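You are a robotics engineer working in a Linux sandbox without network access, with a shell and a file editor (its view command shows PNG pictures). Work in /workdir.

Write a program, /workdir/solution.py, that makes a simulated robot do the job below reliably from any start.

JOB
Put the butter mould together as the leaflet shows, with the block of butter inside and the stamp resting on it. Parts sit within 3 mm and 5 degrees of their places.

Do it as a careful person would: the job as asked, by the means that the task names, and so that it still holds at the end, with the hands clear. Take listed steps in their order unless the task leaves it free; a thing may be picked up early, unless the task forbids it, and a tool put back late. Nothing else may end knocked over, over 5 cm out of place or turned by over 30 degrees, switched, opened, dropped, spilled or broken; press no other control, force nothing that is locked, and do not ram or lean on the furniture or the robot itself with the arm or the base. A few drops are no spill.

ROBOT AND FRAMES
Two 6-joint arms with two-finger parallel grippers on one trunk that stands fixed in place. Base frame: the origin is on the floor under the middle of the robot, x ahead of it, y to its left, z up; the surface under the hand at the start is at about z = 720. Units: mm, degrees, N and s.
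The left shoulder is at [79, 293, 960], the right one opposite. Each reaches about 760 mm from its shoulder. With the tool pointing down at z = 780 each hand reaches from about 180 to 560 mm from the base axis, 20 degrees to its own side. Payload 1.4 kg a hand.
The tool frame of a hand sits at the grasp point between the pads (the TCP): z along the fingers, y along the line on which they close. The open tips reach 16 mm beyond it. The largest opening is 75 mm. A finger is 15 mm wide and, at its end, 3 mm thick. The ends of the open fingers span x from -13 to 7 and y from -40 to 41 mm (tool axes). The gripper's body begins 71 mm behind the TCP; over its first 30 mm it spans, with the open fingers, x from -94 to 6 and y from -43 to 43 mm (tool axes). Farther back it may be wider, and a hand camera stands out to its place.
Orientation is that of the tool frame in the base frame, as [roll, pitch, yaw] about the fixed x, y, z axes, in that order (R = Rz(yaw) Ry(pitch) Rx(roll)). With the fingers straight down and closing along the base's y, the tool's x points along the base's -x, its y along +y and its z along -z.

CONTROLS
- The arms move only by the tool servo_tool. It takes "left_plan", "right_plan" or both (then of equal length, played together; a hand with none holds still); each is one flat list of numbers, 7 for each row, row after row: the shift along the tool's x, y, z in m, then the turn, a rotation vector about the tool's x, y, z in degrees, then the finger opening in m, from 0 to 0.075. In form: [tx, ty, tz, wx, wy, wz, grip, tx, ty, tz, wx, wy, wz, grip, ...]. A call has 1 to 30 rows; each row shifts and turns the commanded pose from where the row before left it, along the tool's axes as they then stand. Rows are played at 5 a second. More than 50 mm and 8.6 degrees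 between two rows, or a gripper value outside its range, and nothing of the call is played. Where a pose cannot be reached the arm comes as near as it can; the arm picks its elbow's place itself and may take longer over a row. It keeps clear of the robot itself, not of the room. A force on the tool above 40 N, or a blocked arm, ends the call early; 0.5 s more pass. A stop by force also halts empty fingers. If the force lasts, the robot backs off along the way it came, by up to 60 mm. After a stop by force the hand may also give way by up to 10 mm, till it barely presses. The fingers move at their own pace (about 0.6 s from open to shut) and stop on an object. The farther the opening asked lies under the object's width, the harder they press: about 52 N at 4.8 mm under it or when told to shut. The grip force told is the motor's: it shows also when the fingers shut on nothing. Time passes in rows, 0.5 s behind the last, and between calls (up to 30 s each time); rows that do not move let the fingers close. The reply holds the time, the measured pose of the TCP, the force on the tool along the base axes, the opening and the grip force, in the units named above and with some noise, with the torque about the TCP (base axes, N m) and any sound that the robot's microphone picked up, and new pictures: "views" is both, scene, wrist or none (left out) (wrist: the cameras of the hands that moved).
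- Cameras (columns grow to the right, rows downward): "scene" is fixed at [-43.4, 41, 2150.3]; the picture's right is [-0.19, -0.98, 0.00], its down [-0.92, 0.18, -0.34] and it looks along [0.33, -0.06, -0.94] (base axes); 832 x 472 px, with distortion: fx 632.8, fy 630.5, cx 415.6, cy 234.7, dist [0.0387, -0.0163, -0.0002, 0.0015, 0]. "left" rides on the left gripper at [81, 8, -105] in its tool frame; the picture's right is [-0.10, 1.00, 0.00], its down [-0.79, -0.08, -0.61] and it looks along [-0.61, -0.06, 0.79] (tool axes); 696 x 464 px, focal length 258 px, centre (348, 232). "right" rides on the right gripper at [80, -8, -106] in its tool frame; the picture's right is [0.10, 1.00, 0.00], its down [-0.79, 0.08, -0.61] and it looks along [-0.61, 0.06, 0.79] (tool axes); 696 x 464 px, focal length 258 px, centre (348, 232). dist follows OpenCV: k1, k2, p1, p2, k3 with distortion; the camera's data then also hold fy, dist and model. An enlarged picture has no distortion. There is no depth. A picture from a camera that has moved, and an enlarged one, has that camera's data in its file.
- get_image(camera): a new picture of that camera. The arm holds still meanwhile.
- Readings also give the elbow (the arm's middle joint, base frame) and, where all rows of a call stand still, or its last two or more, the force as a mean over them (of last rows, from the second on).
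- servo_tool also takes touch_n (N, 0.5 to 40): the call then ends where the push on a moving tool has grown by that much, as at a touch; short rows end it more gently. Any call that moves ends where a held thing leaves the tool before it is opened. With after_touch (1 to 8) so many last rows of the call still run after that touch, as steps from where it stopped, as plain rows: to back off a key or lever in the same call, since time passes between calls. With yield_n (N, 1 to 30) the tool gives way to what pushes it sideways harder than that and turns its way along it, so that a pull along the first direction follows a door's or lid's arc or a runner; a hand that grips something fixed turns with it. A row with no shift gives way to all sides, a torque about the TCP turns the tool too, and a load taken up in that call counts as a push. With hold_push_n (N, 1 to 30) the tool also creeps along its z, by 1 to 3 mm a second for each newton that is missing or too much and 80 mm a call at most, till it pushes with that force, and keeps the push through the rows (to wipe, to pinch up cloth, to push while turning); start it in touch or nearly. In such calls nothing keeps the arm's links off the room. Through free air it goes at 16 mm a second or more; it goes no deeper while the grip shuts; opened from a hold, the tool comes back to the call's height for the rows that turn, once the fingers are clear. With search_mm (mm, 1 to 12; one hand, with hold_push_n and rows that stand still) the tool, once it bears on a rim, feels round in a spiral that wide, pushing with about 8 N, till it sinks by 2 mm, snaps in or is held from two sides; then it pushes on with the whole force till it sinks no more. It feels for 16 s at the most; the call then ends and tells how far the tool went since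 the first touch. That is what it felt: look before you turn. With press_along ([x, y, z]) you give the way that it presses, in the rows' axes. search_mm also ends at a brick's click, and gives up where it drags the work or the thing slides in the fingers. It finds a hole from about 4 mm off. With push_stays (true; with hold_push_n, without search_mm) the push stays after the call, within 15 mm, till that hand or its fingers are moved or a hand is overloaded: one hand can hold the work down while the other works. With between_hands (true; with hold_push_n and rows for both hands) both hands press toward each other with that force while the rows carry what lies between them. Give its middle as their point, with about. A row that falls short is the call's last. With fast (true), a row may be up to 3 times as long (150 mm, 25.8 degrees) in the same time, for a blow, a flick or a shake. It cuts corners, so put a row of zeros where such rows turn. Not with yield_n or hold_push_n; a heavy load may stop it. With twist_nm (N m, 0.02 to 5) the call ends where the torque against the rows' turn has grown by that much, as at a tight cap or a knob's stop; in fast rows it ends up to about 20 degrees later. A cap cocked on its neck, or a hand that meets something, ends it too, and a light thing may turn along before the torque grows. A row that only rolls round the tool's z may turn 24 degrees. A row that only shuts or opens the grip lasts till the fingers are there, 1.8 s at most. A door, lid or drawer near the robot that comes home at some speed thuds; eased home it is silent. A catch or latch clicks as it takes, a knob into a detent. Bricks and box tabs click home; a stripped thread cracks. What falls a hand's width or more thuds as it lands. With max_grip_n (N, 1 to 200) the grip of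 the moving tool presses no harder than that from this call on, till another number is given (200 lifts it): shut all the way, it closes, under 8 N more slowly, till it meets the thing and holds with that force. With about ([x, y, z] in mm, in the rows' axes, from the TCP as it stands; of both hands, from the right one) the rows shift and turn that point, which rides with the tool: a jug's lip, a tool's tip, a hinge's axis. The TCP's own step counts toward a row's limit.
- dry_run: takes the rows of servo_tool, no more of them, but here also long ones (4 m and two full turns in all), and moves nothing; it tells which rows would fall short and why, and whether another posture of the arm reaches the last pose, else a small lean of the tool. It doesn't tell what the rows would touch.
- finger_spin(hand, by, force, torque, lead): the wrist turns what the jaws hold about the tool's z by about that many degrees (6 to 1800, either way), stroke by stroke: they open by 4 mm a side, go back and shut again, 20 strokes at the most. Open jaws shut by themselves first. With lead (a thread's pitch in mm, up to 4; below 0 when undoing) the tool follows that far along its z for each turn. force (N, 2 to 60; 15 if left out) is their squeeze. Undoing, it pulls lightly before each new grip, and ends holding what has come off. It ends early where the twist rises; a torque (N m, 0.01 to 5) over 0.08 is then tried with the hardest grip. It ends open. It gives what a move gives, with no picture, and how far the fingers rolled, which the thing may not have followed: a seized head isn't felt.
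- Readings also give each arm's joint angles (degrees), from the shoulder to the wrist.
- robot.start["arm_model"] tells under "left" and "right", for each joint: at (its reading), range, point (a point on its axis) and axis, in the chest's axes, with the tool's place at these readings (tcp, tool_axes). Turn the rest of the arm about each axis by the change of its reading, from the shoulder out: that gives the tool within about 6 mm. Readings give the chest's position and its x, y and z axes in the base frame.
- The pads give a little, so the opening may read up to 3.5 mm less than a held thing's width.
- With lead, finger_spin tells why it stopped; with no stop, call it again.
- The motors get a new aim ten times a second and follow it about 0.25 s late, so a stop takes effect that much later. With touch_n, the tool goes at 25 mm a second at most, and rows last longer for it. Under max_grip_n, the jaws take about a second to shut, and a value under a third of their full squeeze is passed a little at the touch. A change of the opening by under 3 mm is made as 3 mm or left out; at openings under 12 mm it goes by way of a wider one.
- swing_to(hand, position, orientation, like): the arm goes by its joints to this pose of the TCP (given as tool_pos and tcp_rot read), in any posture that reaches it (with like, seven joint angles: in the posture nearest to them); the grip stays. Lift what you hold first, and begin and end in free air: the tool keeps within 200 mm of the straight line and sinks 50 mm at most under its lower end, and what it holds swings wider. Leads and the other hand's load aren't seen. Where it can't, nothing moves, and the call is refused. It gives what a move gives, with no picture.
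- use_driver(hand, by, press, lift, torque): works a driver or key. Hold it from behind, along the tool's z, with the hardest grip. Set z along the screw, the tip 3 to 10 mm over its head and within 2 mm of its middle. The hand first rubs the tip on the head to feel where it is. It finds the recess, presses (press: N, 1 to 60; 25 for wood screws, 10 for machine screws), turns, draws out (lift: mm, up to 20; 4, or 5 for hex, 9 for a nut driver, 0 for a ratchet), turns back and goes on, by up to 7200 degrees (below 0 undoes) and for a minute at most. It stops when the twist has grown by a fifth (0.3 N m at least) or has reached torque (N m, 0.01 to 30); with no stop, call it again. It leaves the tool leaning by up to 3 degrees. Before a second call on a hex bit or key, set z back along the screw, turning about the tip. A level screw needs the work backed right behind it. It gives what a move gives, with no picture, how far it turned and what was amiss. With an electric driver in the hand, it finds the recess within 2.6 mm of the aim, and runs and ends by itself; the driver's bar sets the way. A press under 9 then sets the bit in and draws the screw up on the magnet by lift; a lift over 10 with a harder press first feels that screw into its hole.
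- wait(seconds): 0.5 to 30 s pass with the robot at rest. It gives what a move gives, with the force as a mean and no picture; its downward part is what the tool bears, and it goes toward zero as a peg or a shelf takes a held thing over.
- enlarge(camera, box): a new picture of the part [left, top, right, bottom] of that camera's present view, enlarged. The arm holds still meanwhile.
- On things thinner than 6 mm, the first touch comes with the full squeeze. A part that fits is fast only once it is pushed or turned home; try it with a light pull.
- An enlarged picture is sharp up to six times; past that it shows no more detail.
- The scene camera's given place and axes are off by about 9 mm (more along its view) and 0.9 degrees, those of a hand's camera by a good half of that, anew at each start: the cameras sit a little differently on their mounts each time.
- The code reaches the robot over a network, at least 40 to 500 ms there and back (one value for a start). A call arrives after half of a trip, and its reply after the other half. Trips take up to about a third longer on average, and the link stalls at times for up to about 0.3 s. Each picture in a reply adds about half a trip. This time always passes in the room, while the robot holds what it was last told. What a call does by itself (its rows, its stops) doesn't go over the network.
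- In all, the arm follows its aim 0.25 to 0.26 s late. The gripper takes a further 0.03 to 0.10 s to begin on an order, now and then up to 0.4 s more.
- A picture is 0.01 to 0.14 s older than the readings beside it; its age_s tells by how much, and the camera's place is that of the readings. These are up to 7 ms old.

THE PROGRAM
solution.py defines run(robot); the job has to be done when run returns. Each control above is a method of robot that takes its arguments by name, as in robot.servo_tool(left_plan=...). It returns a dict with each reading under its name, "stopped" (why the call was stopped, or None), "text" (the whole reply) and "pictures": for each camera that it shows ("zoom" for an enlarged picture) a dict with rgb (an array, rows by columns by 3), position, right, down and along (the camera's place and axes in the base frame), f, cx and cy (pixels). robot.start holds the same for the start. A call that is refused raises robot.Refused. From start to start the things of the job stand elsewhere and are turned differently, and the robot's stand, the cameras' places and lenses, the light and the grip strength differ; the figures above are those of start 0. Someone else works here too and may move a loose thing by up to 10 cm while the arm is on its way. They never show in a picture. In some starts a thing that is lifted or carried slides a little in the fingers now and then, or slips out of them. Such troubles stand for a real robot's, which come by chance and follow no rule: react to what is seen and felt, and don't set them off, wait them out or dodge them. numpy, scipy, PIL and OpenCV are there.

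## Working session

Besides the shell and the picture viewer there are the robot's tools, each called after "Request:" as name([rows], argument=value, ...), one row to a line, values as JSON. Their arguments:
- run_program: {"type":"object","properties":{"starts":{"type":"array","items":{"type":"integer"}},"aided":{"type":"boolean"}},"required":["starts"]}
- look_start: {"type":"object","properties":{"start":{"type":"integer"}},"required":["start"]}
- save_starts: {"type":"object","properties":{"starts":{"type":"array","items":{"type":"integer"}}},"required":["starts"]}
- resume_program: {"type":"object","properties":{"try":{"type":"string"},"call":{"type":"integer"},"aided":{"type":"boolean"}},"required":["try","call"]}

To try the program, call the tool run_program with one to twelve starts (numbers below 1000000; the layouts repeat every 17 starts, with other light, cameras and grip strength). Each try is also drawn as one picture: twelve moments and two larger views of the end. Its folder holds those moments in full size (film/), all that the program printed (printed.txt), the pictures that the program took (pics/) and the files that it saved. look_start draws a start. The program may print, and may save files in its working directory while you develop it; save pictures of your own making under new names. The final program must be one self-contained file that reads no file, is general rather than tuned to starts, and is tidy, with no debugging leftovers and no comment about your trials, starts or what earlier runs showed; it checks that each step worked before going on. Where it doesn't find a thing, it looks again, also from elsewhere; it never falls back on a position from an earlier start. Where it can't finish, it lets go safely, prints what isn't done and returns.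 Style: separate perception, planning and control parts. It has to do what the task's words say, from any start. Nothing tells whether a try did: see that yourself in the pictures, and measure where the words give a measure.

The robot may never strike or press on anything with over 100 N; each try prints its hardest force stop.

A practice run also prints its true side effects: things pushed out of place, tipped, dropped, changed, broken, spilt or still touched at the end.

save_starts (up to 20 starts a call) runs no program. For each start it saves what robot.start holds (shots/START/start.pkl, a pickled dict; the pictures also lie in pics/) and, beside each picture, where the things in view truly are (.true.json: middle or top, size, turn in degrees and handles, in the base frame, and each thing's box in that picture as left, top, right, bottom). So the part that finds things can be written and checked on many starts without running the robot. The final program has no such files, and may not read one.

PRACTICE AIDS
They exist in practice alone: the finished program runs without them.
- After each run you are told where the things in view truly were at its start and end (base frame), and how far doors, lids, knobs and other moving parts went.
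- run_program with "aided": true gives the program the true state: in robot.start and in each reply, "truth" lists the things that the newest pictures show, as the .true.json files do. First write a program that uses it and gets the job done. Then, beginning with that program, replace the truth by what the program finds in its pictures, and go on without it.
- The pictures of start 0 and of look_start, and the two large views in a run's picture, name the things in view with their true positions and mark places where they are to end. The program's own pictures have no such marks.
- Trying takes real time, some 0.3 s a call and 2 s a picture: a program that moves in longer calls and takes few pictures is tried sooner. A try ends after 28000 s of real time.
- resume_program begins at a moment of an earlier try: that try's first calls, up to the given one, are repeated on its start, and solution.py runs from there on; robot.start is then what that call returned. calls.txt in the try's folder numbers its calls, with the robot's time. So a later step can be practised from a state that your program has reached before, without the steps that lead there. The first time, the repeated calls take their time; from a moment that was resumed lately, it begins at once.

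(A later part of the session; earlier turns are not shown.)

```bash
cd /workdir && cat src/90_job.py && cat src/26_parts.py
```

```text
# ----------------------------------------------------------------------------
# The job
# ----------------------------------------------------------------------------

class Job:
    """Works through the leaflet's steps, and starts anew from what it sees when one goes wrong."""

    MOST_CARRIES, MOST_REPEATS = 50, 5

    def __init__(self, robot):
        self.robot, self.skills, self.mishaps = robot, Skills(robot), collections.Counter()
        self.world, self.planner = self.skills.world, self.skills.planner
        self.uncalibrated = [side for side in self.world.hands if not self.world.calibrate(self.world.cameras[side])]
        self.unsettled, self.in_doubt, self.tries = True, True, 0
        self.troubles = (Mishap, robot.Refused, np.linalg.LinAlgError)

    def run(self):
        for _ in range(self.MOST_CARRIES):
            try:
                if not self._advance():
                    break
            except self.troubles as mishap:
                print(f"Planning anew: {mishap}")
                self.unsettled, self.in_doubt = True, self.in_doubt or not isinstance(mishap, Surprise)
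                stage = str(mishap), len(self.world.loose_parts())
                self.mishaps[stage] += 1
                if self.mishaps[stage] > self.MOST_REPEATS:
                    break
        self._withdraw()
        self._report()

    def _advance(self):
        """Makes the next carry; tells whether there was one to make."""
        if self.unsettled:
            self._step_back()
        self._locate()
        held = self.world.held()
        self.tries = self.tries + 1 if held else 0
        carry = self.planner.onward(held, may_seat=self.tries < 2) if held else self.planner.next_carry()
        if carry is None:
            self.skills.inspect()
            return False
        if not np.isfinite(carry.cost):
            for part in self.world.loose_parts():
                if part.handled and part is not held:
                    self.world.lose(part)
            raise Mishap("no hand has a way to make the next step")
        if not held:
            self._begin(carry)
        if self.world.held():
            self.skills.deliver(carry)
        return True

    def _begin(self, carry):
        try:
            (self.skills.shove if carry.held is None else self.skills.take)(carry)
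        except Mishap as mishap:
            if not isinstance(mishap, Surprise):
                self.planner.discourage(carry)
            raise

    def _step_back(self):
        """Frees the hands from whatever they were doing; a part stays in the fingers."""
        held = self.world.held()
        if held and not held.kind.fit:
            self.skills.let_go(held)
        for side in self.world.hands:
            self.skills.rise(side)
        for side, arm in self.skills.arms.items():
            if arm.adrift:
                self.skills.park(side)
        self.unsettled = False

    def _missing(self):
        return [thing for thing in self.world.lost() if thing is self.world.base or thing.kind.fit or self.world.borne_by(thing)]

    def _locate(self):
        """Checks all places after a mishap, and finds what is lost: from the posts, then from one lookout after another."""
        world, skills = self.world, self.skills
        if not self._missing() and (world.held() or not self.in_doubt):
            return
        skills.park_both()
        self.in_doubt = False
        self.uncalibrated = [side for side in self.uncalibrated if not world.calibrate(world.whole_view(side))]
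        world.survey()
        for posture, side in itertools.product(LOOKOUTS, world.hands):
            if self._missing():
                skills.park(other(side))
                skills.travel(side, posture)
                world.survey()
        world.note_ground()
        if self._missing():
            raise Mishap(f"the {self._missing()[0].name} is nowhere to be seen")

    def _withdraw(self):
        """Puts down what is still held and takes both hands clear."""
        for last_try in (False, False, True, True):
            try:
                self._step_back()
                held = self.world.held()
                carry = held and self.planner.onward(held, may_seat=False)
                if carry and np.isfinite(carry.cost) and not last_try:
                    self.skills.deliver(carry)
                elif held:
                    self.skills.set_down(held)
                return self.skills.park_both()
            except self.troubles as mishap:
                print(f"While withdrawing: {mishap}")

    def _report(self):
        undone = [part.name for part in self.world.loose_parts()]
        print("Not in place: " + ", ".join(undone) if undone else "The mould is put together.")


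def run(robot):
    Job(robot).run()
# Each material's colours from full light to deep shade, where the table looks like TABLE_COLOUR, and their scatter.
Material = collections.namedtuple("Material", "shades scatter")
TABLE_COLOUR = (160, 134, 104)
TABLE_TOP = Material(((185, 157, 124), TABLE_COLOUR, (120, 97, 70)), 3.5)
PALE_WOOD = Material(((265, 220, 165), (225, 182, 132), (180, 138, 85), (110, 78, 36)), 6)
RACK_WOOD = Material(((205, 165, 116), (159, 124, 80), (106, 76, 34), (70, 45, 10)), 5)
ORANGE_WOOD = Material(((230, 170, 116), (160, 102, 42), (115, 68, 15), (80, 44, 5)), 7)
DARK_WOOD = Material(((135, 100, 86), (105, 66, 40), (81, 45, 12), (52, 27, 4)), 7)
RED = Material(((220, 100, 90), (150, 55, 42), (80, 16, 4)), 14)
YELLOW = Material(((278, 258, 180), (235, 215, 130), (200, 180, 80), (150, 124, 44)), 10)
WHITE = Material(((290, 285, 272), (225, 215, 200), (175, 167, 155)), 7)
BROWN_INK = Material(((200, 150, 90), (140, 80, 35), (100, 35, 20)), 14)
MATERIALS = (TABLE_TOP, PALE_WOOD, RACK_WOOD, ORANGE_WOOD, DARK_WOOD, RED, YELLOW, WHITE, BROWN_INK)

Grasps = collections.namedtuple("Grasps", "tools width cost")
PITCHES = range(-60, 61, 10)
ROLL_SHARES = np.array([0, -0.5, 0.5, -1, 1])
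ROLL_COSTS = 1.5 * ROLL_SHARES ** 2


def pinches(spots, roll=0.0, rest=np.eye(4)):
    """Tool poses in a part's frame, for spots (x, y, z, yaw, width, cost) where the pads meet it as it lies at `rest`.

    A pitch leans the hand within the pads' plane. Each grasp has a row of rolls, which lean it across; the part follows
    the pads as they shut, so it is always held as by the first of the row.
    """
    rows = np.array([spot + way for spot in spots for way in itertools.product((0, 180), PITCHES)], float)
    x, y, z, yaw, width, cost, flip, pitch = rows.T
    upright, lean = inverse(rest) @ shift(x, y, z) @ turn("z", yaw + flip) @ DOWN, turn("y", pitch) @ shift(*-PAD)
    return Grasps(upright[:, None] @ turn("x", roll * ROLL_SHARES if roll else [0]) @ lean[:, None], width, cost + (pitch / 30) ** 2)


def slanted(grasps):
    """Makes each roll a grasp of its own, for a thing that stays flat on the table under a light grip."""
    return Grasps(grasps.tools.reshape(-1, 1, 4, 4), np.repeat(grasps.width, len(ROLL_SHARES)),
                  np.add.outer(grasps.cost, ROLL_COSTS).ravel())


def joined(*sets):
    return Grasps(*map(np.concatenate, zip(*sets)))


@dataclasses.dataclass(eq=False)
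class Fit:
    """How a part goes into the mould. Poses are in the base's frame."""

    seats: tuple                # its places; each lists the poses that are as good as one another
    slack: tuple                # how loosely it sits there (mm, degrees)
    rim: float                  # how far above its seat it first meets the mould
    corner: tuple               # the corner of its underside that goes in first
    entry: tuple                # rows of that corner's offset, the part's pitch, roll and yaw, and the corner's push (N);
                                # offsets and pushes count outward and upward
    press: float = 4.0          # the force that presses it home
    stride: float = 26.0        # how far it is lowered between two looks
    drop: float = 0.0           # about how far above the seat the fingers have to let go of it
    roomy: bool = False         # whether the seat is too wide to centre it


@dataclasses.dataclass(eq=False)
class Kind:
    """A sort of thing. Its frame lies in the middle of its underside, with x along its length."""

    name: str
    shape: Shape
    material: Material
    grasps: Grasps = None
    fit: Fit = None
    rests: tuple = (np.eye(4),)     # the ways in which it can lie on the table
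    sway: float = 0.0               # how far it may lean across as it is let go, and still sink upright
    play: float = 24.0              # how much wider than the part the fingers open to take it
    force: float = 200.0            # the most that they may squeeze it
    soft: bool = False              # whether it gives in the grip
    hold: tuple = (1, 0.3, 1, 0.4, 1, 0.4)      # how loosely it sits between the pads (mm, degrees)
    twins: tuple = ()               # the axes and angles of turns after which it looks almost the same
    reversible: bool = False        # whether it is the same upside down
    marks: tuple = ()               # another material, and the boxes where it shows


def frame_boxes(outer, inner, heights):
    """Four walls round a rectangular opening."""
    return ([box(outer[0], (sign * inner[1] / 2, sign * outer[1] / 2), heights) for sign in (1, -1)]
            + [box((sign * inner[0] / 2, sign * outer[0] / 2), outer[1], heights) for sign in (1, -1)])


def rack_shape(length, width, spacing, gap):
    rails = [box(length, (centre + sign * gap, centre + sign * (gap + 7)), (0, 24))
             for centre in (spacing, -spacing) for sign in (1, -1)]
    return Shape([box(length, width, (0, RACK_FLOOR))] + rails)


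def both_ways(seat):
    return seat, seat @ turn("z", 180)


def on_side(width, height):
    return tuple(shift(0, -sign * height / 2, width / 2) @ turn("x", -sign * 90) for sign in (1, -1))


def on_end(length, height):
    return tuple(shift(-sign * height / 2, 0, length / 2) @ turn("y", sign * 90) for sign in (1, -1))


RACK_FLOOR, SLOT_FLOOR, BASE_TOP = 8.0, 12.0, 22.0
STAMP_ON_SIDE = both_ways(shift(0, -20, 27.7) @ turn("x", -105))

BASE = Kind(
    "base",
    Shape([box(230, 140, (0, SLOT_FLOOR)), box(230, 54, (0, BASE_TOP))] + frame_boxes((230, 140), (161, 80), (0, BASE_TOP))),
    PALE_WOOD,
    pinches([(x, y, 25, 0, width, (x / 50) ** 2 + abs(y) / 30) for x in (-60, -30, 0, 30, 60)
             for y, width in ((0, 54), (55, 30), (-55, 30))]),
    play=9.0)
SIDE_BOARD = Kind(
    "side board",
    Shape([box(131.6, (-1, 6), (0, 70)), box(93, 12, (0, 70))]
          + [box((sign * 57.5, sign * end), 12, (0, height)) for sign in (1, -1) for end, height in ((65.8, 70), (80, 54))]),
    ORANGE_WOOD,
    joined(pinches([(sign * x, 0, z, 0, 12, (x / 45) ** 2) for x, z in ((20, 55), (36, 55), (55, 55), (68, 44))
                    for sign in (1, -1)] + [(0, 0, 55, 0, 12, 0)], 6),
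           *(pinches([(x, apply(rest, (0, 0, width / 2))[1], z, 0, width, (x / 55) ** 2 + (z - 11) / 4) for z in (11, 16)
                      for x, width in ((-78, 54), (-48, 70), (0, 70), (48, 70), (78, 54))], 10, rest) for rest in on_side(12, 70))),
    Fit(seats=tuple((turn("z", yaw) @ shift(0, 33.5, SLOT_FLOOR),) for yaw in (0, 180)),
        slack=(0.35, 0.35, 0.15, 1.0, 0.1, 0.15), rim=10.0, corner=(80, 6),
        entry=(((-6, -3.5, 6), (4, 11, 0), (0, 0, 0)),
               ((-6, 0, 5.5), (4, 11, 0), (0, 3, -1.2)),
               ((-5, 0, 2), (4, 3, 0), (0, 1.5, -3)),
               ((0, 0, 1), (4, 0, 0), (3.5, 0, -1.5)),
               ((0, 0, 0), (0, 0, 0), (0, 0, -5)))),
    rests=(np.eye(4), *on_side(12, 70), *on_end(160, 54)), twins=(("x", 180), ("y", 180), ("z", 180)))
END_BOARD = Kind(
    "end board",
    Shape([box(64, 10, (0, 60))], spacing=3.0),
    DARK_WOOD,
    joined(pinches([(x, 0, z, 0, 10, (x / 12) ** 2 + (z - 46) / 8) for x in (-8, -4, 0, 4, 8) for z in (46, 53)], 6),
           *(pinches([(0, 0, z, yaw, width, (z - 10) / 4) for yaw, width in ((90, 64), (0, 60)) for z in (10, 15.5)], 10, rest)
             for rest in on_side(10, 60))),
    Fit(seats=tuple(both_ways(shift(x, 0, BASE_TOP) @ turn("z", 90)) for x in (52, -52)),
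        slack=(0.5, 0.5, 0.15, 0.4, 0.2, 0.4), rim=60.0, corner=(32, 5),
        entry=(((-1.3, -3, 56), (8, 12, 0), (0, 0, 0)),
               ((0, 0, 56), (8, 12, 0), (0, 2.5, -1.2)),
               ((0.5, 0, 55), (8, 3, 0), (0, 1.2, -1.5)),
               ((1, 0, 53), (4, 0, 0), (0, 0, -1)),
               ((1, 0, 53), (1, 0, 3), (0, 0, -1)),
               ((1, 0, 53), (1, 0, -3), (0, 0, -1)),
               ((-1, 0, 50), (0, 0, 3), (0, 0, -1)),
               ((0, 0, 48), (0, 0, 0), (0, 0, -1)))),
    rests=(np.eye(4), *on_side(10, 60), *on_end(64, 60)), twins=(("y", 90),), reversible=True)
HOOP = Kind(
    "hoop",
    Shape(frame_boxes((158, 104), (134.5, 80.5), (0, 16))),
    RED,
    pinches([(x, y, z, 90, 11.75, (y / 12) ** 2 + (z - 14) / 4) for x in (73.1, -73.1) for y in (-8, 0, 8) for z in (14, 17)]
            + [(x, y, 14, 0, 11.75, abs(x) / 40) for x in (-40, 0, 40) for y in (46.1, -46.1)], 14),
    Fit(seats=(both_ways(shift(z=SLOT_FLOOR + 54)),), slack=(1.0, 0.7, 0.2, 0.2, 0.2, 0.4), rim=16.0, corner=(67.25, 40.25),
        entry=(((3, 3.5, 11), (2, 5, 0), (0, 0, 0)),
               ((-1, -0.5, 10), (2, 5, 0), (-2, -2.5, -0.7)),
               ((-1, -0.5, 8), (1, 3, 1.2), (-1, -2, -2)),
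               ((-1, -0.5, 8), (1, 3, -1.2), (-1, -2, -2)),
               ((0, 0, 2), (0, 0, 0), (0, 0, -3)))),
    play=18.0, reversible=True)
BUTTER = Kind(
    "butter",
    Shape([box(88, 50, (0, 46))], radius=3.0, spacing=3.0),
    YELLOW,
    joined(pinches([(0, 0, 45, 0, 50, 0)]),
           *(pinches([(0, 0, 35, 0, 46, 1)], rest=rest) for rest in on_side(50, 46)),
           *(pinches([(0, 0, 70, 0, 50, 2), (0, 0, 70, 90, 46, 2)], rest=rest) for rest in on_end(88, 46))),
    Fit(seats=(both_ways(shift(z=BASE_TOP)),), slack=(1.8, 1.5, 0.5, 0.5, 0.5, 1.5), rim=60.0, corner=(0, 0),
        entry=(((0, 0, 58), (0, 0, 0), (0, 0, 0)),
               ((0, 0, 51), (0, 0, 0), (0, 0, 0))), press=0.0, stride=12.0, drop=28.0, roomy=True),
    rests=(np.eye(4), *on_side(50, 46), *on_end(88, 46)), play=25.0, soft=True,
    hold=(1.2, 0.3, 1.2, 0.5, 3, 0.5), twins=(("x", 90),), reversible=True)
STAMP = Kind(
    "stamp",
    Shape([box(91, 52, (0, 10))], bulk=[box(24, 24, (10, 58)), box(16, 30, (10, 58)), box(30, 16, (10, 58))], spacing=3.0),
    PALE_WOOD,
    joined(pinches([(0, 0, 48, yaw, 30, 0) for yaw in range(0, 180, 15)]),
           *(pinches([(*apply(rest, (0, 0, 46)), 90, 30, 1)], rest=rest) for rest in STAMP_ON_SIDE)),
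    Fit(seats=(both_ways(shift(z=BASE_TOP + 46)),), slack=(1.0, 1.0, 0.8, 0.6, 0.6, 1.0), rim=14.0, corner=(45.5, 26),
        entry=(((-2, -2, 10), (3, 5, 0), (0, 0, 0)),
               ((1, 1, 9), (3, 5, 0), (1.5, 1.5, -0.5)),
               ((0.5, 0.5, 6), (0, 0, 0), (0.5, 0.5, -0.5)),
               ((0, 0, 1), (0, 0, 0), (0, 0, -0.5))), press=1.5, roomy=True),
    rests=(np.eye(4), *STAMP_ON_SIDE), sway=25.0, play=28.0, hold=(1, 0.3, 1, 0.4, 1, 1),
    marks=(DARK_WOOD, [box(20, 20, (26, 56))]))
LONG_RACK = Kind("long rack", rack_shape(130, 124, 40, 7), RACK_WOOD,
                 slanted(pinches([(x, y, 23.5, 0, 28, (x / 50) ** 2) for x in (-45, -22, 0, 22, 45) for y in (40, -40)], 9)),
                 play=20.0, force=15.0)
SHORT_RACK = Kind("short rack", rack_shape(80, 104, 30, 6), RACK_WOOD,
                  slanted(pinches([(x, y, 23.5, 0, 26, (x / 30) ** 2) for x in (-22, 0, 22) for y in (30, -30)], 9)),
                  play=20.0, force=15.0)
SLAB = Kind("slab", Shape([box(140, 100, (0, 10))]), WHITE)
LEAFLET = Kind("leaflet", Shape([box(420, (0, 2), (0, 305))], bulk=[box(400, (4, 110), (80, 140))], spacing=8.0), WHITE,
               rests=(turn("x", -30),),
               marks=(BROWN_INK, [box((x - 24, x + 24), (0, 1), (z - 12, z + 12))
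                                  for x, z in ((-151, 192), (-51, 202), (50, 78), (152, 66))]))

RACKS = {LONG_RACK: (SIDE_BOARD, 40), SHORT_RACK: (END_BOARD, 30)}
STEPS = (SIDE_BOARD, END_BOARD, HOOP, BUTTER, STAMP)
```

```bash
cd /workdir && cat src/62_plan.py
```

```text
# The ways in which one hand can hold a thing: the tool's pose on it before and after the fingers shut.
Holds = collections.namedtuple("Holds", "taken held width cost")
# A thing's move by one hand to a seat (in the base's frame) or else to a place; unless held, it is shoved. The place is
# on the table, or in the air if the other hand's carry is the sequel.
Carry = collections.namedtuple("Carry", "cost thing side taken held width seat place sequel", defaults=[None] * 8)
NO_WAY = Carry(np.inf)
# A held part's pose, one of its points, and the force with which that is to push; pose and force in the base's frame.
Step = collections.namedtuple("Step", "place point force")


def cost_of(carry):
    return carry.cost


def cheapest(carries):
    return min(carries, key=cost_of, default=NO_WAY)


def dearer(carry, extra):
    return carry._replace(cost=carry.cost + extra)


def penalty(margin, least, ample):
    """Nothing for an ample margin, 4 for the least that will do, and no way below it."""
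    return np.where(margin < least, np.inf, 4 * (np.maximum(ample - margin, 0) / (ample - least)) ** 2)


def reach_cost(linkage, tools, rise):
    """How near its limits an arm is at some poses, and `rise` mm above them."""
    return penalty(np.minimum(*(linkage.margin(linkage.inverse(shift(z=z) @ tools)) for z in (0, rise))), 4, 24)


def is_steep(tools):
    return tools[..., 2, 2] < -0.45


def slide_path(start, end):
    return np.array([between(start, end, fraction) for fraction in np.linspace(0, 1, 7)[1:]])


def hover(tool, share=1.0):
    """The pose from which a hand comes down to a grasp, or one that is a share of the way there."""
    return shift(z=30 * share) @ tool @ shift(z=-45 * share)


def set_downs(kind):
    """The poses in which a part can be let go on the table."""
    return [*kind.rests] + [grounded(kind.shape, turn("x", angle)) for angle in (kind.sway, -kind.sway) if angle]


def pushed_places(part, frame, travel):
    """Where a part gets to as the origin of a frame on its side is pushed along x. It swings round that point."""
    x, y, _ = apply(inverse(frame) @ part.pose, part.shape.middle)
    ease = math.hypot(x, y) / (x * x + y * y + (np.ptp(part.shape.corners, axis=0) ** 2).sum() / 15)
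    swing = 2 * np.arctan(math.tan(math.atan2(y, x) / 2) * np.exp(ease * travel)) - math.atan2(y, x)
    return frame @ shift(travel) @ turn("z", np.degrees(swing)) @ inverse(frame) @ part.pose


def release_opening(width):
    return np.minimum(width + 9, FULL_OPENING)


@functools.cache
def seat_costs(kind, index):
    """How cramped the hand is in the mould with each grasp: an array for each pose of one seat."""
    fit = kind.fit
    earlier = [(seat[0], step.shape.solid) for step in STEPS[:STEPS.index(kind)] for seat in step.fit.seats]
    others = [(seat[0], kind.shape.solid) for seat in fit.seats if seat is not fit.seats[index]]
    mould = [(np.eye(4), BASE.shape.solid)] + earlier + others
    return [penalty(clearance(hand_balls(shift(z=fit.drop) @ seat @ kind.grasps.tools[:, 0],
                                         release_opening(kind.grasps.width)), mould), 0.5, 5) for seat in fit.seats[index]]


def entry_steps(fit, seat, signs):
    """The steps by which a part goes into a seat with the given corner first."""
    outward, steps = np.r_[signs, 1], []
    corner = outward * np.r_[fit.corner, 0]
    for place, (pitch, roll, yaw), push in fit.entry:
        lean = turn("z", yaw) @ turn("y", signs[0] * pitch) @ turn("x", -signs[1] * roll)
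        steps.append(Step(seat @ shift(*corner + outward * place) @ lean @ shift(*-corner),
                          corner * (pitch > 0), seat[:3, :3] @ (outward * push)))
    return steps


def lowering_steps(fit, seat, height, last, stuck):
    """The steps that take a part from a height over its seat towards the last height; one that is stuck is rocked."""
    goal = max(height - (4 if stuck else fit.stride), last)
    press = fit.press * (1.5 if stuck else 1 if goal == last else 0.3)
    rows = [(min(height + 10, fit.rim - 4), turn("z", angle), 0) for angle in (3.5, -3.5) if stuck]
    rows += [(goal, turn(axis, angle), press) for axis in "xy" for angle in (2, -2) if stuck] + [(goal, np.eye(4), press)]
    return [Step(shift(z=z) @ seat @ rock, np.zeros(3), (0, 0, -force)) for z, rock, force in rows]


class Planner:
    """Chooses what to carry next, how to hold it and where to put it. It moves nothing."""

    LIFT = 26.0                 # how far a thing is lifted straight up
    DETOUR = 9.0                # the cost of an extra carry
    RAKE = 12.0                 # how far the fingers are open to shove a part
    HANDY = shift(400)          # the middle of where the hands work best
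    MEETING = (400, 0, 910)     # about where they pass a part from one to the other
    HOPELESS = 30.0             # the cost put on a part that has no way into the mould yet

    def __init__(self, world):
        self.world, self.failed, self.homes = world, [], {}

    def _obstacles(self, without):
        return [TABLE_SOLID, TRUNK_SOLID] + self.world.solids(without)

    # Holding

    def discourage(self, carry):
        """Makes grasps like one that has failed less likely to be chosen again."""
        self.failed.append(carry)

    @staticmethod
    def _room_cost(tools, openings, solids):
        """How cramped an open hand is at some poses, and over them."""
        costs = penalty(clearance(hand_balls(tools, openings), solids, 6.0), 1, 6)
        free = np.isfinite(costs)
        costs[free] += penalty(clearance(hand_balls(hover(tools[free]), openings[free]), solids, 24.0), 10, 24)
        return costs

    def _takes(self, thing, mover=None, place=None, without=()):
        """The holds of each hand on a thing: where it lies, or with `mover` (itself or its rack) put at a place."""
        grasps, moving = thing.kind.grasps, [mover] + self.world.borne_by(mover) if mover else []
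        change = place @ inverse(mover.pose) if mover else np.eye(4)
        solids = self._obstacles(moving + list(without)) + [(change @ one.pose, one.shape.solid) for one in moving]
        choices = grasps.tools[:, :1] if mover is thing else grasps.tools
        tools = change @ thing.pose @ choices
        reach = {side: reach_cost(hand.linkage, tools, self.LIFT) for side, hand in self.world.hands.items()}
        costs = np.add.outer(grasps.cost, ROLL_COSTS[:tools.shape[1]])
        usable = np.nonzero(np.isfinite(np.minimum(*reach.values())))
        costs[usable] += self._room_cost(tools[usable], np.minimum(grasps.width[usable[0]] + thing.kind.play, FULL_OPENING), solids)
        takes = {}
        for side in reach:
            total = costs + reach[side]
            for carry in self.failed:
                if carry.thing is thing and carry.side == side:
                    total += 2 * np.exp(-3 * ((choices - carry.taken)[..., :3, :3] ** 2).sum(axis=(2, 3)))
            takes[side] = Holds(choices[np.arange(len(total)), total.argmin(axis=1)], choices[:, 0], grasps.width, total.min(axis=1))
        return takes

    def lift(self, part):
        """How far a part has to rise to be clear of whatever it lies in."""
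        rises = self.LIFT + np.arange(0, 70, 5)
        balls = placed_balls(shift(z=rises) @ part.pose, part.shape.balls)
        above = clearance(balls, self._obstacles([part]), 6.0)
        return rises[above.argmax()]

    @staticmethod
    def _present_hold(thing):
        hand, tool = thing.parent, inverse(thing.link.value)[None]
        return {hand.name: Holds(tool, tool, np.array([hand.width]), np.zeros(1))}

    def _deliver(self, thing, takes, place, rise, cramped, obstacles, room):
        """The best of some holds for bringing a thing down to a pose from `rise` mm above it."""
        carries = []
        for side, holds in takes.items():
            usable = np.flatnonzero(np.isfinite(holds.cost + cramped) & is_steep(place @ holds.held))
            costs = (holds.cost + cramped)[usable]
            costs = costs + reach_cost(self.world.hands[side].linkage, place @ holds.held[usable], rise)
            order = np.argsort(costs)[:min(12, np.isfinite(costs).sum())]
            balls = hand_balls(place @ holds.held[usable[order]], release_opening(holds.width[usable[order]]))
            costs = costs[order] + penalty(clearance(balls, obstacles, room[1]), *room)
            carries += [Carry(cost, thing, side, holds.taken[i], holds.held[i], holds.width[i])
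                        for cost, i in zip(costs, usable[order])]
        return cheapest(carries)

    # Into the mould

    def _to_mould(self, part, takes, seats, base_place):
        fit = part.kind.fit
        obstacles = self._obstacles([part] + self.world.family(self.world.base))
        return cheapest(self._deliver(part, takes, base_place @ shift(z=fit.drop) @ seat, fit.rim + 6 - fit.drop,
                                      cramped, obstacles, (6.0, 22.0))._replace(seat=seat)
                        for index in seats for seat, cramped in zip(fit.seats[index], seat_costs(part.kind, index)))

    def _straight_in(self, parts):
        """The best first carry of some like parts into the mould, with a thought for the one that then remains."""
        seats, base, options = self.world.open_seats(parts[0].kind), self.world.base.pose, []
        for first in parts:
            takes = self._takes(first)
            later = [(part, self._takes(part, without=[first])) for part in parts if part is not first]
            for seat in seats:
                carry = self._to_mould(first, takes, [seat], base)
                rest = sum(min(self._to_mould(*pair, set(seats) - {seat}, base).cost, self.HOPELESS) for pair in later)
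                options.append((carry.cost + 0.9 * rest, carry))
        return min(options, key=lambda option: option[0])[1]

    def entries(self, part, seat):
        """The ways into a seat for a part as it is held: pairs of a cost and the steps; the best first."""
        hand, fit, grip, ways = part.parent, part.kind.fit, inverse(part.link.value), []
        for signs in itertools.product((1, -1), repeat=2):
            steps = entry_steps(fit, seat, signs)
            tools = self.world.base.pose @ np.array([step.place for step in steps] + [shift(z=fit.drop) @ seat]) @ grip
            room = clearance(hand_balls(tools, hand.width), self._obstacles([part])).min()
            margin = hand.linkage.margin(hand.linkage.inverse(tools)).min()
            lever = np.linalg.norm((steps[0].point - grip[:3, 3])[:2])
            ways.append((penalty(margin, -3, 20) + penalty(room, -3, 4) + lever / 60, steps))
        return sorted((way for way in ways if np.isfinite(way[0])), key=lambda way: way[0])

    def release_height(self, part, seat):
        """How far above its seat a held part has to be let go, for the fingers to have room to open."""
        heights = part.kind.fit.drop * np.linspace(0.8, 1.4, 25)
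        tools = self.world.base.pose @ shift(z=heights) @ seat @ inverse(part.link.value)
        return heights[clearance(hand_balls(tools, release_opening(part.parent.width)), self._obstacles([part]), 2.5).argmax()]

    # From hand to hand

    def _meeting_cost(self, carry):
        """How cramped two arms are, among things and with each other, as a part passes from one to the other."""
        part, sequel, obstacles = carry.thing, carry.sequel, self._obstacles([carry.thing])
        giver, taker = (self.world.hands[one.side].linkage for one in (carry, sequel))
        giving, taking, opening = carry.place @ carry.held, carry.place @ sequel.taken, sequel.width + part.kind.play
        apart = clearance(arm_balls(taker, taker.inverse(np.array([taking, hover(taking)])), opening),
                          arm_solids(giver, giver.inverse(giving), FULL_OPENING))
        offered = np.vstack([hand_balls(giving, FULL_OPENING), placed_balls(carry.place, part.shape.balls)])
        return (penalty(apart.min(), 30, 55) + penalty(clearance(offered, obstacles), 25, 50)
                + self._room_cost(taking[None], opening[None], obstacles + [(carry.place, part.shape.solid)])[0])

    def _hand_overs(self, part, side, holds, count=40000):
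        """Carries by one hand to poses in the air, from where the other takes a part on into the mould."""
        world, seats, grasps = self.world, self.world.open_seats(part.kind), part.kind.grasps
        seconds = Holds(grasps.tools[:, 0], grasps.tools[:, 0], grasps.width, grasps.cost)
        sequels = [self._to_mould(part, {other(side): seconds._replace(cost=only_one)}, seats, world.base.pose)
                   for only_one in np.where(np.eye(len(grasps.cost)), grasps.cost, np.inf)]
        places = pose(Rotation.random(count, world.rng).as_matrix(), world.rng.normal(self.MEETING, (50, 80, 30), (count, 3)))
        costs, picks = np.zeros(count), []
        for name, each in ((side, holds), (other(side), seconds._replace(cost=np.array(list(map(cost_of, sequels)))))):
            picks.append(world.rng.choice(np.argsort(each.cost)[:np.clip(np.isfinite(each.cost).sum(), 1, 60)], count))
            costs += each.cost[picks[-1]] + reach_cost(world.hands[name].linkage, places @ each.held[picks[-1]], self.LIFT)
        for best in np.argsort(costs)[:min(300, np.isfinite(costs).sum())]:
            first, second = picks[0][best], picks[1][best]
            carry = Carry(costs[best], part, side, holds.taken[first], holds.held[first], holds.width[first],
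                          place=places[best], sequel=sequels[second])
            yield dearer(carry, self._meeting_cost(carry))

    def _hand_over(self, part, takes):
        """The best carry from hand to hand. Only a side board is long enough; on its end it would stand less safely."""
        if part.kind is not SIDE_BOARD:
            return NO_WAY
        return dearer(cheapest(carry for pair in takes.items() for carry in self._hand_overs(part, *pair)), -self.DETOUR / 2)

    # Onto the table

    def _on_table(self, thing, places, share=0.8):
        """Which of some places keep a share of a thing, about its middle, on the known part of the table."""
        edges = ConvexHull(self.world.ground[:, :2]).equations
        core = share * thing.shape.corners + (1 - share) * thing.shape.middle
        return (apply(places, core)[..., :2] @ edges[:, :2].T + edges[:, 2]).max(axis=(1, 2)) < 0

    def _free_places(self, thing, places):
        """Those of some places where a thing, with what stands in it, has room on the table."""
        members = [(np.eye(4), thing.shape)] + [(one.link.value, one.shape) for one in self.world.borne_by(thing)]
        balls = np.vstack([placed_balls(place, shape.balls) for place, shape in members])
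        solids, places = self.world.solids([thing] + self.world.borne_by(thing)), places[self._on_table(thing, places)]
        if thing.kind.fit:
            return places[clearance(placed_balls(places, balls), solids, 25.0) > 20][:500]
        least = min(8, clearance(placed_balls(thing.pose, balls), solids) - 2)
        places = places[clearance(placed_balls(places, balls), solids, 15.0) > least + 4][:400]
        paths = (slide_path(thing.pose, place) for place in places)
        return [path[-1] for path in paths if clearance(placed_balls(path, balls), solids, 10.0).min() > least]

    def _places_round(self, place, spread, count=1500):
        x, y, yaw = self.world.rng.normal(size=(3, count)) * np.c_[list(spread)]
        return shift(place[0, 3] + x, place[1, 3] + y, TABLE) @ turn("z", heading(place) + yaw)

    def _resting_places(self, rests):
        places = self._places_round(self.HANDY, (110, 200, 180), 6000)
        return places @ np.array(rests)[self.world.rng.integers(-len(rests), len(rests), len(places)).clip(0)]

    def _to_table(self, thing, takes, place):
        obstacles = self._obstacles([thing] + self.world.borne_by(thing))
        carry = self._deliver(thing, takes, place, self.LIFT, 0.0, obstacles, (1.0, 8.0))
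        effort = offset(place, thing.pose) @ ((1 / 300, 0) if thing.kind.fit else (1 / 50, 1 / 30))
        return dearer(carry._replace(place=place), effort)

    def _slide(self, thing, outlook, home=None):
        """The best slide of a thing along the table, given the cost of what would follow from each place."""
        places = self._places_round(thing.pose, (65, 65, 25)) if home is None else self._places_round(home, (12, 12, 5), 80)
        takes, best = self._takes(thing), NO_WAY
        for carry in sorted((self._to_table(thing, takes, place) for place in self._free_places(thing, places)), key=cost_of):
            if carry.cost < best.cost:
                best = cheapest([best, dearer(carry, outlook(carry.place))])
        return best

    def _outlooks(self, part, places):
        """What a part's way into the mould would cost from each of some places, by way of the others if need be."""
        seats, takes = self.world.open_seats(part.kind), [self._takes(part, part, place) for place in places]
        costs = np.array([self._to_mould(part, each, seats, self.world.base.pose).cost for each in takes])
        taking = np.array([[holds.cost for holds in each.values()] for each in takes])
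        leaving = np.where(is_steep(places[:, None, None] @ part.kind.grasps.tools[:, 0]), taking, np.inf)
        for _ in range(3):
            in_hand = self.DETOUR + (leaving + costs[:, None, None]).min(axis=0)
            costs = np.minimum(costs, (taking + in_hand).min(axis=(1, 2)))
        return np.minimum(costs, 3 * self.HOPELESS)

    def _regrasp(self, part, takes, rests):
        """A carry to a place on the table from which a part can be taken anew."""
        places = self._free_places(part, self._resting_places(rests))
        if not len(places) or not any(np.isfinite(holds.cost).any() for holds in takes.values()):
            return NO_WAY
        return cheapest(dearer(self._to_table(part, takes, place), outlook)
                        for place, outlook in zip(places, self._outlooks(part, places)))

    # Shoving

    def _pokes(self, part, hand, count=100000):
        """Random poses of a hand just off a part's sides: frames on the part with x along the push, the poses, their costs."""
        rng, (points, normals) = self.world.rng, part.shape.surface(count, self.world.rng)
        inward = -normals @ part.pose[:3, :3].T
        points, inward = (each[np.abs(inward[:, 2]) < 0.7][:count // 5] for each in (apply(part.pose, points), inward))
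        slant, back, lean, sway, twist = rng.uniform((-30, 10, -30, -25, -120), (30, 30, 70, 25, 120), (len(points), 5)).T
        frames = shift(*points.T) @ turn("z", bearing(inward) + slant)
        tools = (turn("z", bearing(points - hand.linkage.root)) @ turn("x", sway) @ turn("y", -lean) @ turn("z", twist)
                 @ DOWN @ shift(*-TIP))
        tools[:, :3, 3] += (frames @ shift(-back))[:, :3, 3]
        balls = hand_balls(tools, self.RAKE)[:, :len(FINGER_BALLS)]
        tools[:, 2, 3] += points[:, 2] - 6 - (balls[..., 2] - balls[..., 3]).min(axis=1)
        costs = reach_cost(hand.linkage, tools, self.LIFT) + (lean / 45) ** 2
        near = np.flatnonzero(np.isfinite(costs))[:5000]
        costs = costs[near] + self._room_cost(tools[near], np.full(len(near), self.RAKE), self._obstacles([]))
        return frames[near], tools[near], costs

    def _shoves(self, part, hand, count=1200):
        """Pushes of random length by one hand: the carries, and where the part would come to rest. A rack may go along."""
        racks = [one for one in self.world.known() if one.root.kind in RACKS and one is not part]
        fixed, yielding = self.world.solids([part] + racks) + [TRUNK_SOLID], [one.solid for one in racks]
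        pokes = [poke for poke in zip(*self._pokes(part, hand)) if np.isfinite(poke[2])]
        for frame, tool, cost in (8 * pokes)[:count]:
            travel = np.linspace(0, self.world.rng.uniform(45, 170), 8)
            moves, places = frame @ shift(travel) @ inverse(frame), pushed_places(part, frame, np.maximum(travel - 15, 0))
            swing, rest = offset(places[-1], places[0])[1], lying_pose(part.kind, places[-1])
            if swing > 50 or not self._on_table(part, rest[None], 0.3)[0]:
                continue
            gaps, rack_gaps = (clearance(placed_balls(places, part.shape.balls), solids, 2.0) for solids in (fixed, yielding))
            cost += (penalty(clearance(hand_balls(moves @ tool, self.RAKE), fixed + yielding, 8.0).min(), 1, 8)
                     + reach_cost(hand.linkage, moves[-1] @ tool, self.LIFT) + 2 * penalty(gaps.min() - gaps[0], -7, 0)
                     + travel[-1] * (1 + 3 * np.mean(np.minimum.accumulate(rack_gaps) < rack_gaps[0] - 4)) / 100
                     + swing / 40 + self._awkwardness(part, rest))
            yield Carry(cost, part, hand.name, inverse(part.pose) @ tool, width=self.RAKE, place=moves[-1] @ part.pose), rest

    def _shove(self, part):
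        """A push with the fingertips that brings a part which no hand can take to where one can."""
        options = [option for hand in self.world.hands.values() for option in self._shoves(part, hand)]
        return cheapest(dearer(carry, min(self.DETOUR, *(holds.cost.min() / 2 for holds in self._takes(part, part, rest).values())))
                        for carry, rest in sorted(options, key=lambda option: option[0].cost)[:200])

    def _awkwardness(self, part, place):
        """How hemmed in and how far off a part would lie at a place."""
        room = clearance(placed_balls(place, part.shape.balls), self.world.solids([part]), 20.0)
        return (20 - max(room, -4)) / 5 + np.linalg.norm(apply(place, part.shape.middle)[:2] - self.HANDY[:2, 3]) / 25

    # What comes next

    def _base_slide(self):
        """A slide of the empty base to where the hands can work on it much better, if there is one."""
        base, parts = self.world.base, [part for kind in STEPS for part in self.world.all(kind)]
        takes = {part: {side: holds._replace(cost=np.minimum(holds.cost, self.DETOUR + 4 + part.kind.grasps.cost))
                        for side, holds in self._takes(part).items()} for part in parts}

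        def outlook(place):
            return sum(min(self.HOPELESS, *(self._to_mould(part, takes[part], [seat], place).cost for part in self.world.all(kind)))
                       for kind in STEPS for seat in range(len(kind.fit.seats)))

        as_it_is = outlook(base.pose)
        slide = self._slide(base, outlook) if as_it_is > 2 * self.DETOUR else NO_WAY
        return slide if slide.cost + self.DETOUR < as_it_is else None

    def _after_sliding(self, part, place):
        """What a part's carry into the mould would cost with its rack at a place."""
        seats = self.world.open_seats(part.kind)
        return self._to_mould(part, self._takes(part, part.root, place), seats, self.world.base.pose).cost

    def _towards_mould(self, parts):
        """A carry into the mould; where that is hard, a slide of the part's rack, a change of hold or a shove."""
        direct, detours = self._straight_in(parts), []
        if direct.cost < self.DETOUR + 2:
            return direct
        for part in parts:
            takes = self._takes(part)
            detours += [self._regrasp(part, takes, set_downs(part.kind)), self._hand_over(part, takes)]
            if part.root.kind in RACKS:
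                detours.append(self._slide(part.root, functools.partial(self._after_sliding, part)))
        detour = cheapest(detours)
        if not np.isfinite(min(direct.cost, detour.cost)):
            detour = cheapest(map(self._shove, parts))
        if direct.cost <= detour.cost + self.DETOUR / 2:
            return direct
        for thing in self.world.known_near(detour.thing) if detour.held is None else [detour.thing]:
            if thing.kind in RACKS:
                self.homes.setdefault(thing, thing.pose)
        return detour

    def _homeward(self):
        """A slide that puts a rack back where it stood, if one is off its place."""
        for rack, home in self.homes.items():
            if (offset(rack.pose, home) > (30, 18)).any():
                return self._slide(rack, lambda place: offset(place, home) @ (1 / 3, 1 / 2), home)
        return None

    def next_carry(self):
        """The next carry towards the finished job; None when nothing is left to do."""
        parts = self.world.loose_parts()
        if not parts:
            return self._homeward()
        slide = None if self.world.borne_by(self.world.base) else self._base_slide()
        return slide or self._towards_mould([part for part in parts if part.kind is parts[0].kind])

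    def onward(self, part, may_seat):
        """Where to take a part that is still in a hand: to a seat if it may and can go there, else to the table."""
        may_seat = may_seat and part.kind is self.world.loose_parts()[0].kind
        seats = [seat for index in self.world.open_seats(part.kind) for seat in part.kind.fit.seats[index]]
        ways = [Carry(cost, part, part.parent.name, seat=seat) for seat in seats for cost, _ in self.entries(part, seat)]
        if ways and may_seat:
            return cheapest(ways)
        hold = self._present_hold(part)
        askew = self._regrasp(part, hold, [grounded(part.shape, DOWN @ part.link.value)])
        return cheapest([self._regrasp(part, hold, set_downs(part.kind)), dearer(askew, 4 * self.HOPELESS),
                         self._hand_over(part, hold) if may_seat else NO_WAY])
```

```bash
cd /workdir && ls dev runs | tail -150 | tr '\n' ' '; echo; ls runs/047* | head -20; head -30 runs/047_start*/printed.txt | head -80; tail -60 solution.py
```

```text
013_start30 013_start31 013_start32 013_start33 014_start1 015_start0 015_start2 015_start3 015_start5 015_start6 015_start9 016_start2 017_start2 018_start2 019_start0 020_start2 021_start0 021_start17 021_start34 021_start51 021_start68 022_start0 022_start10 022_start2 022_start3 022_start4 022_start7 022_start8 022_start9 023_start1 023_start10 023_start11 023_start2 023_start3 023_start5 023_start6 023_start9 024_start0 024_start10 024_start11 025_start10 025_start11 025_start4 025_start5 026_start0 026_start10 026_start11 026_start5 027_start0 027_start11 028_start0 028_start10 028_start11 028_start5 029_start0 029_start10 029_start11 029_start4 029_start5 030_start0 030_start11 030_start17 030_start34 031_start0 031_start11 031_start17 032_start0 032_start11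 032_start17 032_start19 032_start21 032_start26 033_start0 033_start11 033_start26 034_start10 034_start15 035_start2 036_start1 037_start41 037_start45 037_start46 037_start47 037_start48 037_start50 038_start41 038_start48 038_start50 038_start52 039_start103 039_start104 039_start105 039_start106 039_start107 039_start108 039_start109 039_start110 039_start111 039_start113 039_start114 039_start115 040_start48 041_start48 042_start48 043_start52 044_start120 044_start121 044_start122 044_start123 044_start124 044_start125 044_start126 044_start127 044_start128 044_start129 044_start130 044_start131 045_start1 045_start2 045_start3 045_start4 045_start5 045_start6 045_start7 045_start8 045_start9 046_start0 046_start1 046_start10 046_start11 046_start2 046_start3 046_start4 046_start5 046_start6 046_start7 046_start8 046_start9 047_start0 047_start1 047_start10 047_start12 047_start13 047_start14 047_start15 047_start16 047_start2 047_start4 047_start5 047_start6 
runs/047_start0:
calls.txt
film
film.png
fit_013.pkl
fit_017.pkl
log.txt
ov_001.jpg
ov_002.jpg
ov_003.jpg
ov_004.jpg
ov_005.jpg
ov_006.jpg
ov_007.jpg
ov_008.jpg
ov_009.jpg
ov_010.jpg
ov_011.jpg
ov_012.jpg
ov_013.jpg
==> runs/047_start0/printed.txt <==
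mode D10 trials 100 ok F [ 5.4  6.4  8.   9.3 15. ] stops 0

==> runs/047_start1/printed.txt <==
mode D8 trials 100 ok F [ 4.8  6.3  8.2 10.1 14.9] stops 0

==> runs/047_start10/printed.txt <==
mode D10 trials 100 ok F [ 6.2  7.1  8.4  9.5 10.4] stops 0

==> runs/047_start12/printed.txt <==
mode D10 trials 100 ok F [ 5.7  6.6  8.2  9.1 10.4] stops 0

==> runs/047_start13/printed.txt <==
mode D10 trials 100 ok F [ 5.6  6.4  9.4 13.8 15.9] stops 0

==> runs/047_start14/printed.txt <==
mode D10 trials 100 ok F [ 6.7  7.8  8.8 10.  10.8] stops 0

==> runs/047_start15/printed.txt <==
mode D10 trials 100 ok F [ 5.6  7.   8.4  9.6 10.8] stops 0

==> runs/047_start16/printed.txt <==
mode D8 trials 100 ok F [ 4.5  5.6  8.   9.4 14.5] stops 0

==> runs/047_start2/printed.txt <==
mode D8 trials 100 ok F [ 4.5  5.8  7.5  9.  14.7] stops 0

==> runs/047_start4/printed.txt <==
mode D12 trials 100 ok F [ 6.4  7.7 10.7 11.9 18.3] stops 0

==> runs/047_start5/printed.txt <==
mode D12 trials 100 ok F [ 7.   7.5  9.6 12.1 17.1] stops 0

==> runs/047_start6/printed.txt <==
mode D12 trials 100 ok F [ 7.1  7.7 11.4 12.4 15. ] stops 0
wrap(Skills,'_check_seated',after=lambda s,r,p,*a:log(' SEATED',p.name))
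wrap(Skills,'travel'); wrap(Job,'_advance',before=lambda s:open('state_%03d.pkl'%CALLS[0],'wb').write(dumps((s,CALLS[0],COUNT[0]))))
MOVES=[]
def before_follow(s,path,speed=30.0,free=True,**k): MOVES.append(dict(side=s.side,path=np.array(path),speed=speed,free=free,q0=s.joints.copy(),aim0=s.aim.copy(),droop=s.drag.state.T.ravel().copy(),dir0=s.direction.copy()))
def after_follow(s,r,*a,**k): MOVES[-1].update(call=CALLS[0],q=s.joints.copy(),aim=s.aim.copy(),dir=s.direction.copy(),done=r,force=s.reply[s.side+'_contact_force'],torque=s.reply[s.side+'_ft_torque'],width=s.width,by=[f.name for f in traceback.extract_stack() if f.name not in('g','_follow','after_follow')][-2:])
wrap(Arm,'follow',before=before_follow,after=after_follow)
def before_find(self,thing,pictures,*a):
    STATE['trials']=[]
    if thing.handled and len(pictures)>1 and STATE.setdefault('finds',0)<14:
        STATE['finds']+=1; open('find_%03d.pkl'%CALLS[0],'wb').write(dumps((self,thing,[p.view for p in pictures],STATE['truth']),[p.view.image for p in pictures]))
wrap(World,'find',before=before_find,after=lambda s,r,th,*a:th.handled and log('     ratings',' '.join(STATE['trials'])))
wrap(World,'_try_place',after=lambda s,r,th,src,pl,fr,p:STATE['trials'].append('%s%s%.0f'%('T' if fr[3]==2 else '',src.view.camera[0],100*r)))
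class Enough(BaseException): pass
_run=run
def run(robot):
    t=time.time()
    try:
        if 'RESUME' in globals():
            job,CALLS[0],COUNT[0]=loads(base64.b64decode(RESUME),Spy(robot)); job.mishaps.clear(); job.__dict__.setdefault('in_doubt',False); job.run()
        else: _run(Spy(robot))
    except Enough: print('ENOUGH')
    except Exception: log(traceback.format_exc()); print('CRASH',traceback.format_exc()[-600:])
    try:
        B=[t for t in STATE['truth'] if t['name']==NAMES['base']][0]; F=inverse(shift(*B['centre'][:2])@turn('z',B['yaw']))
        log('FINAL',*['%s%s%.0f'%(SHORT[k],apply(F,t['centre']),(t['yaw']-B['yaw']+90)%360-90) for k in ('side board','end board','hoop','butter','stamp') for t in STATE['truth'] if t['name']==NAMES[k]])
    except Exception: pass
    pickle.dump(MOVES,open('moves.pkl','wb')); log('END real %.0f s cpu %.0f s'%(time.time()-t,time.process_time()))


class Stop(BaseException): pass
def run(robot):
    job=Job(Spy(robot)); job._step_back(); job._locate(); w,P,S=job.world,job.planner,job.skills
    key=round(float(robot.start['pictures']['scene']['position'][0]),1); mode=KEYS[key]
    b=w.all(BUTTER)[0]
    for _ in range(3):
        takes=P._takes(b)
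        side=min(takes,key=lambda s:takes[s].cost.min()); h=takes[side]; i=h.cost.argmin()
        c=Carry(0,b,side,h.taken[i],h.held[i],h.width[i]); arm=S.arms[side]
        try: S._reach_for(c,75); break
        except Mishap as e: job._step_back(); job._locate()
    out=[]
    def rows(op,f=200,n=3,note=True):
        t=arm.reply['time_s']; w0=arm.width; arm.opening=op; arm._play([arm.aim]*n,max_grip_n=f)
        if note: out.append('%.1f>%.2f@%g:%.1f/%.1f%s(%.1f)'%(w0,op,f,arm.width,arm.squeeze,'!' if arm.reply['stopped'] else '',arm.reply['time_s']-t))
    def rel(aim,d=0.3): return arm.width-round(arm.width-aim)+d
    F=[]; home=w.hands[side].pose; rng=np.random.default_rng(1)
    for k in range(TRIALS):
        if k%3==2:
            try: S._glide(side,[home@shift(y=rng.uniform(-3,3))@turn('z',rng.uniform(-4,4))@turn('x',rng.uniform(-3,3))],6)
            except Mishap: pass
        if k==1: MODES[mode](rows,rel,arm); robot.wait(seconds=30); robot.wait(seconds=30); rows(arm.opening,int(mode[1:])); rows(75,200,1,False)
        MODES[mode](rows,rel,arm); F.append(arm.squeeze); bad=arm.squeeze<0.5*2.3*(49.6-arm.width)-0.4; rows(75,200,1,False); out.append('\n')
        if bad: break
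    open('trials.txt','w').write(' '.join(out))
    print('mode',mode,'trials',k+1,'BROKEN' if bad else 'ok','F',np.percentile(F,[0,10,50,90,100]),'stops',sum('!' in o for o in out)); S.rise(side)


KEYS={-43.4: 'D10', -356.9: 'D10', 73.6: 'D10', 455.8: 'D10', 138.4: 'D10', 350.8: 'D10', 289.8: 'D8', 335.2: 'D8', 327.3: 'D8', 251.0: 'D12', 232.2: 'D12', 169.7: 'D12'}
TRIALS=100; MAXCALLS=900
MODES={'D%d'%f:(lambda r,rel,a,f=f:r(0,f,1)) for f in (8,10,12)}
```

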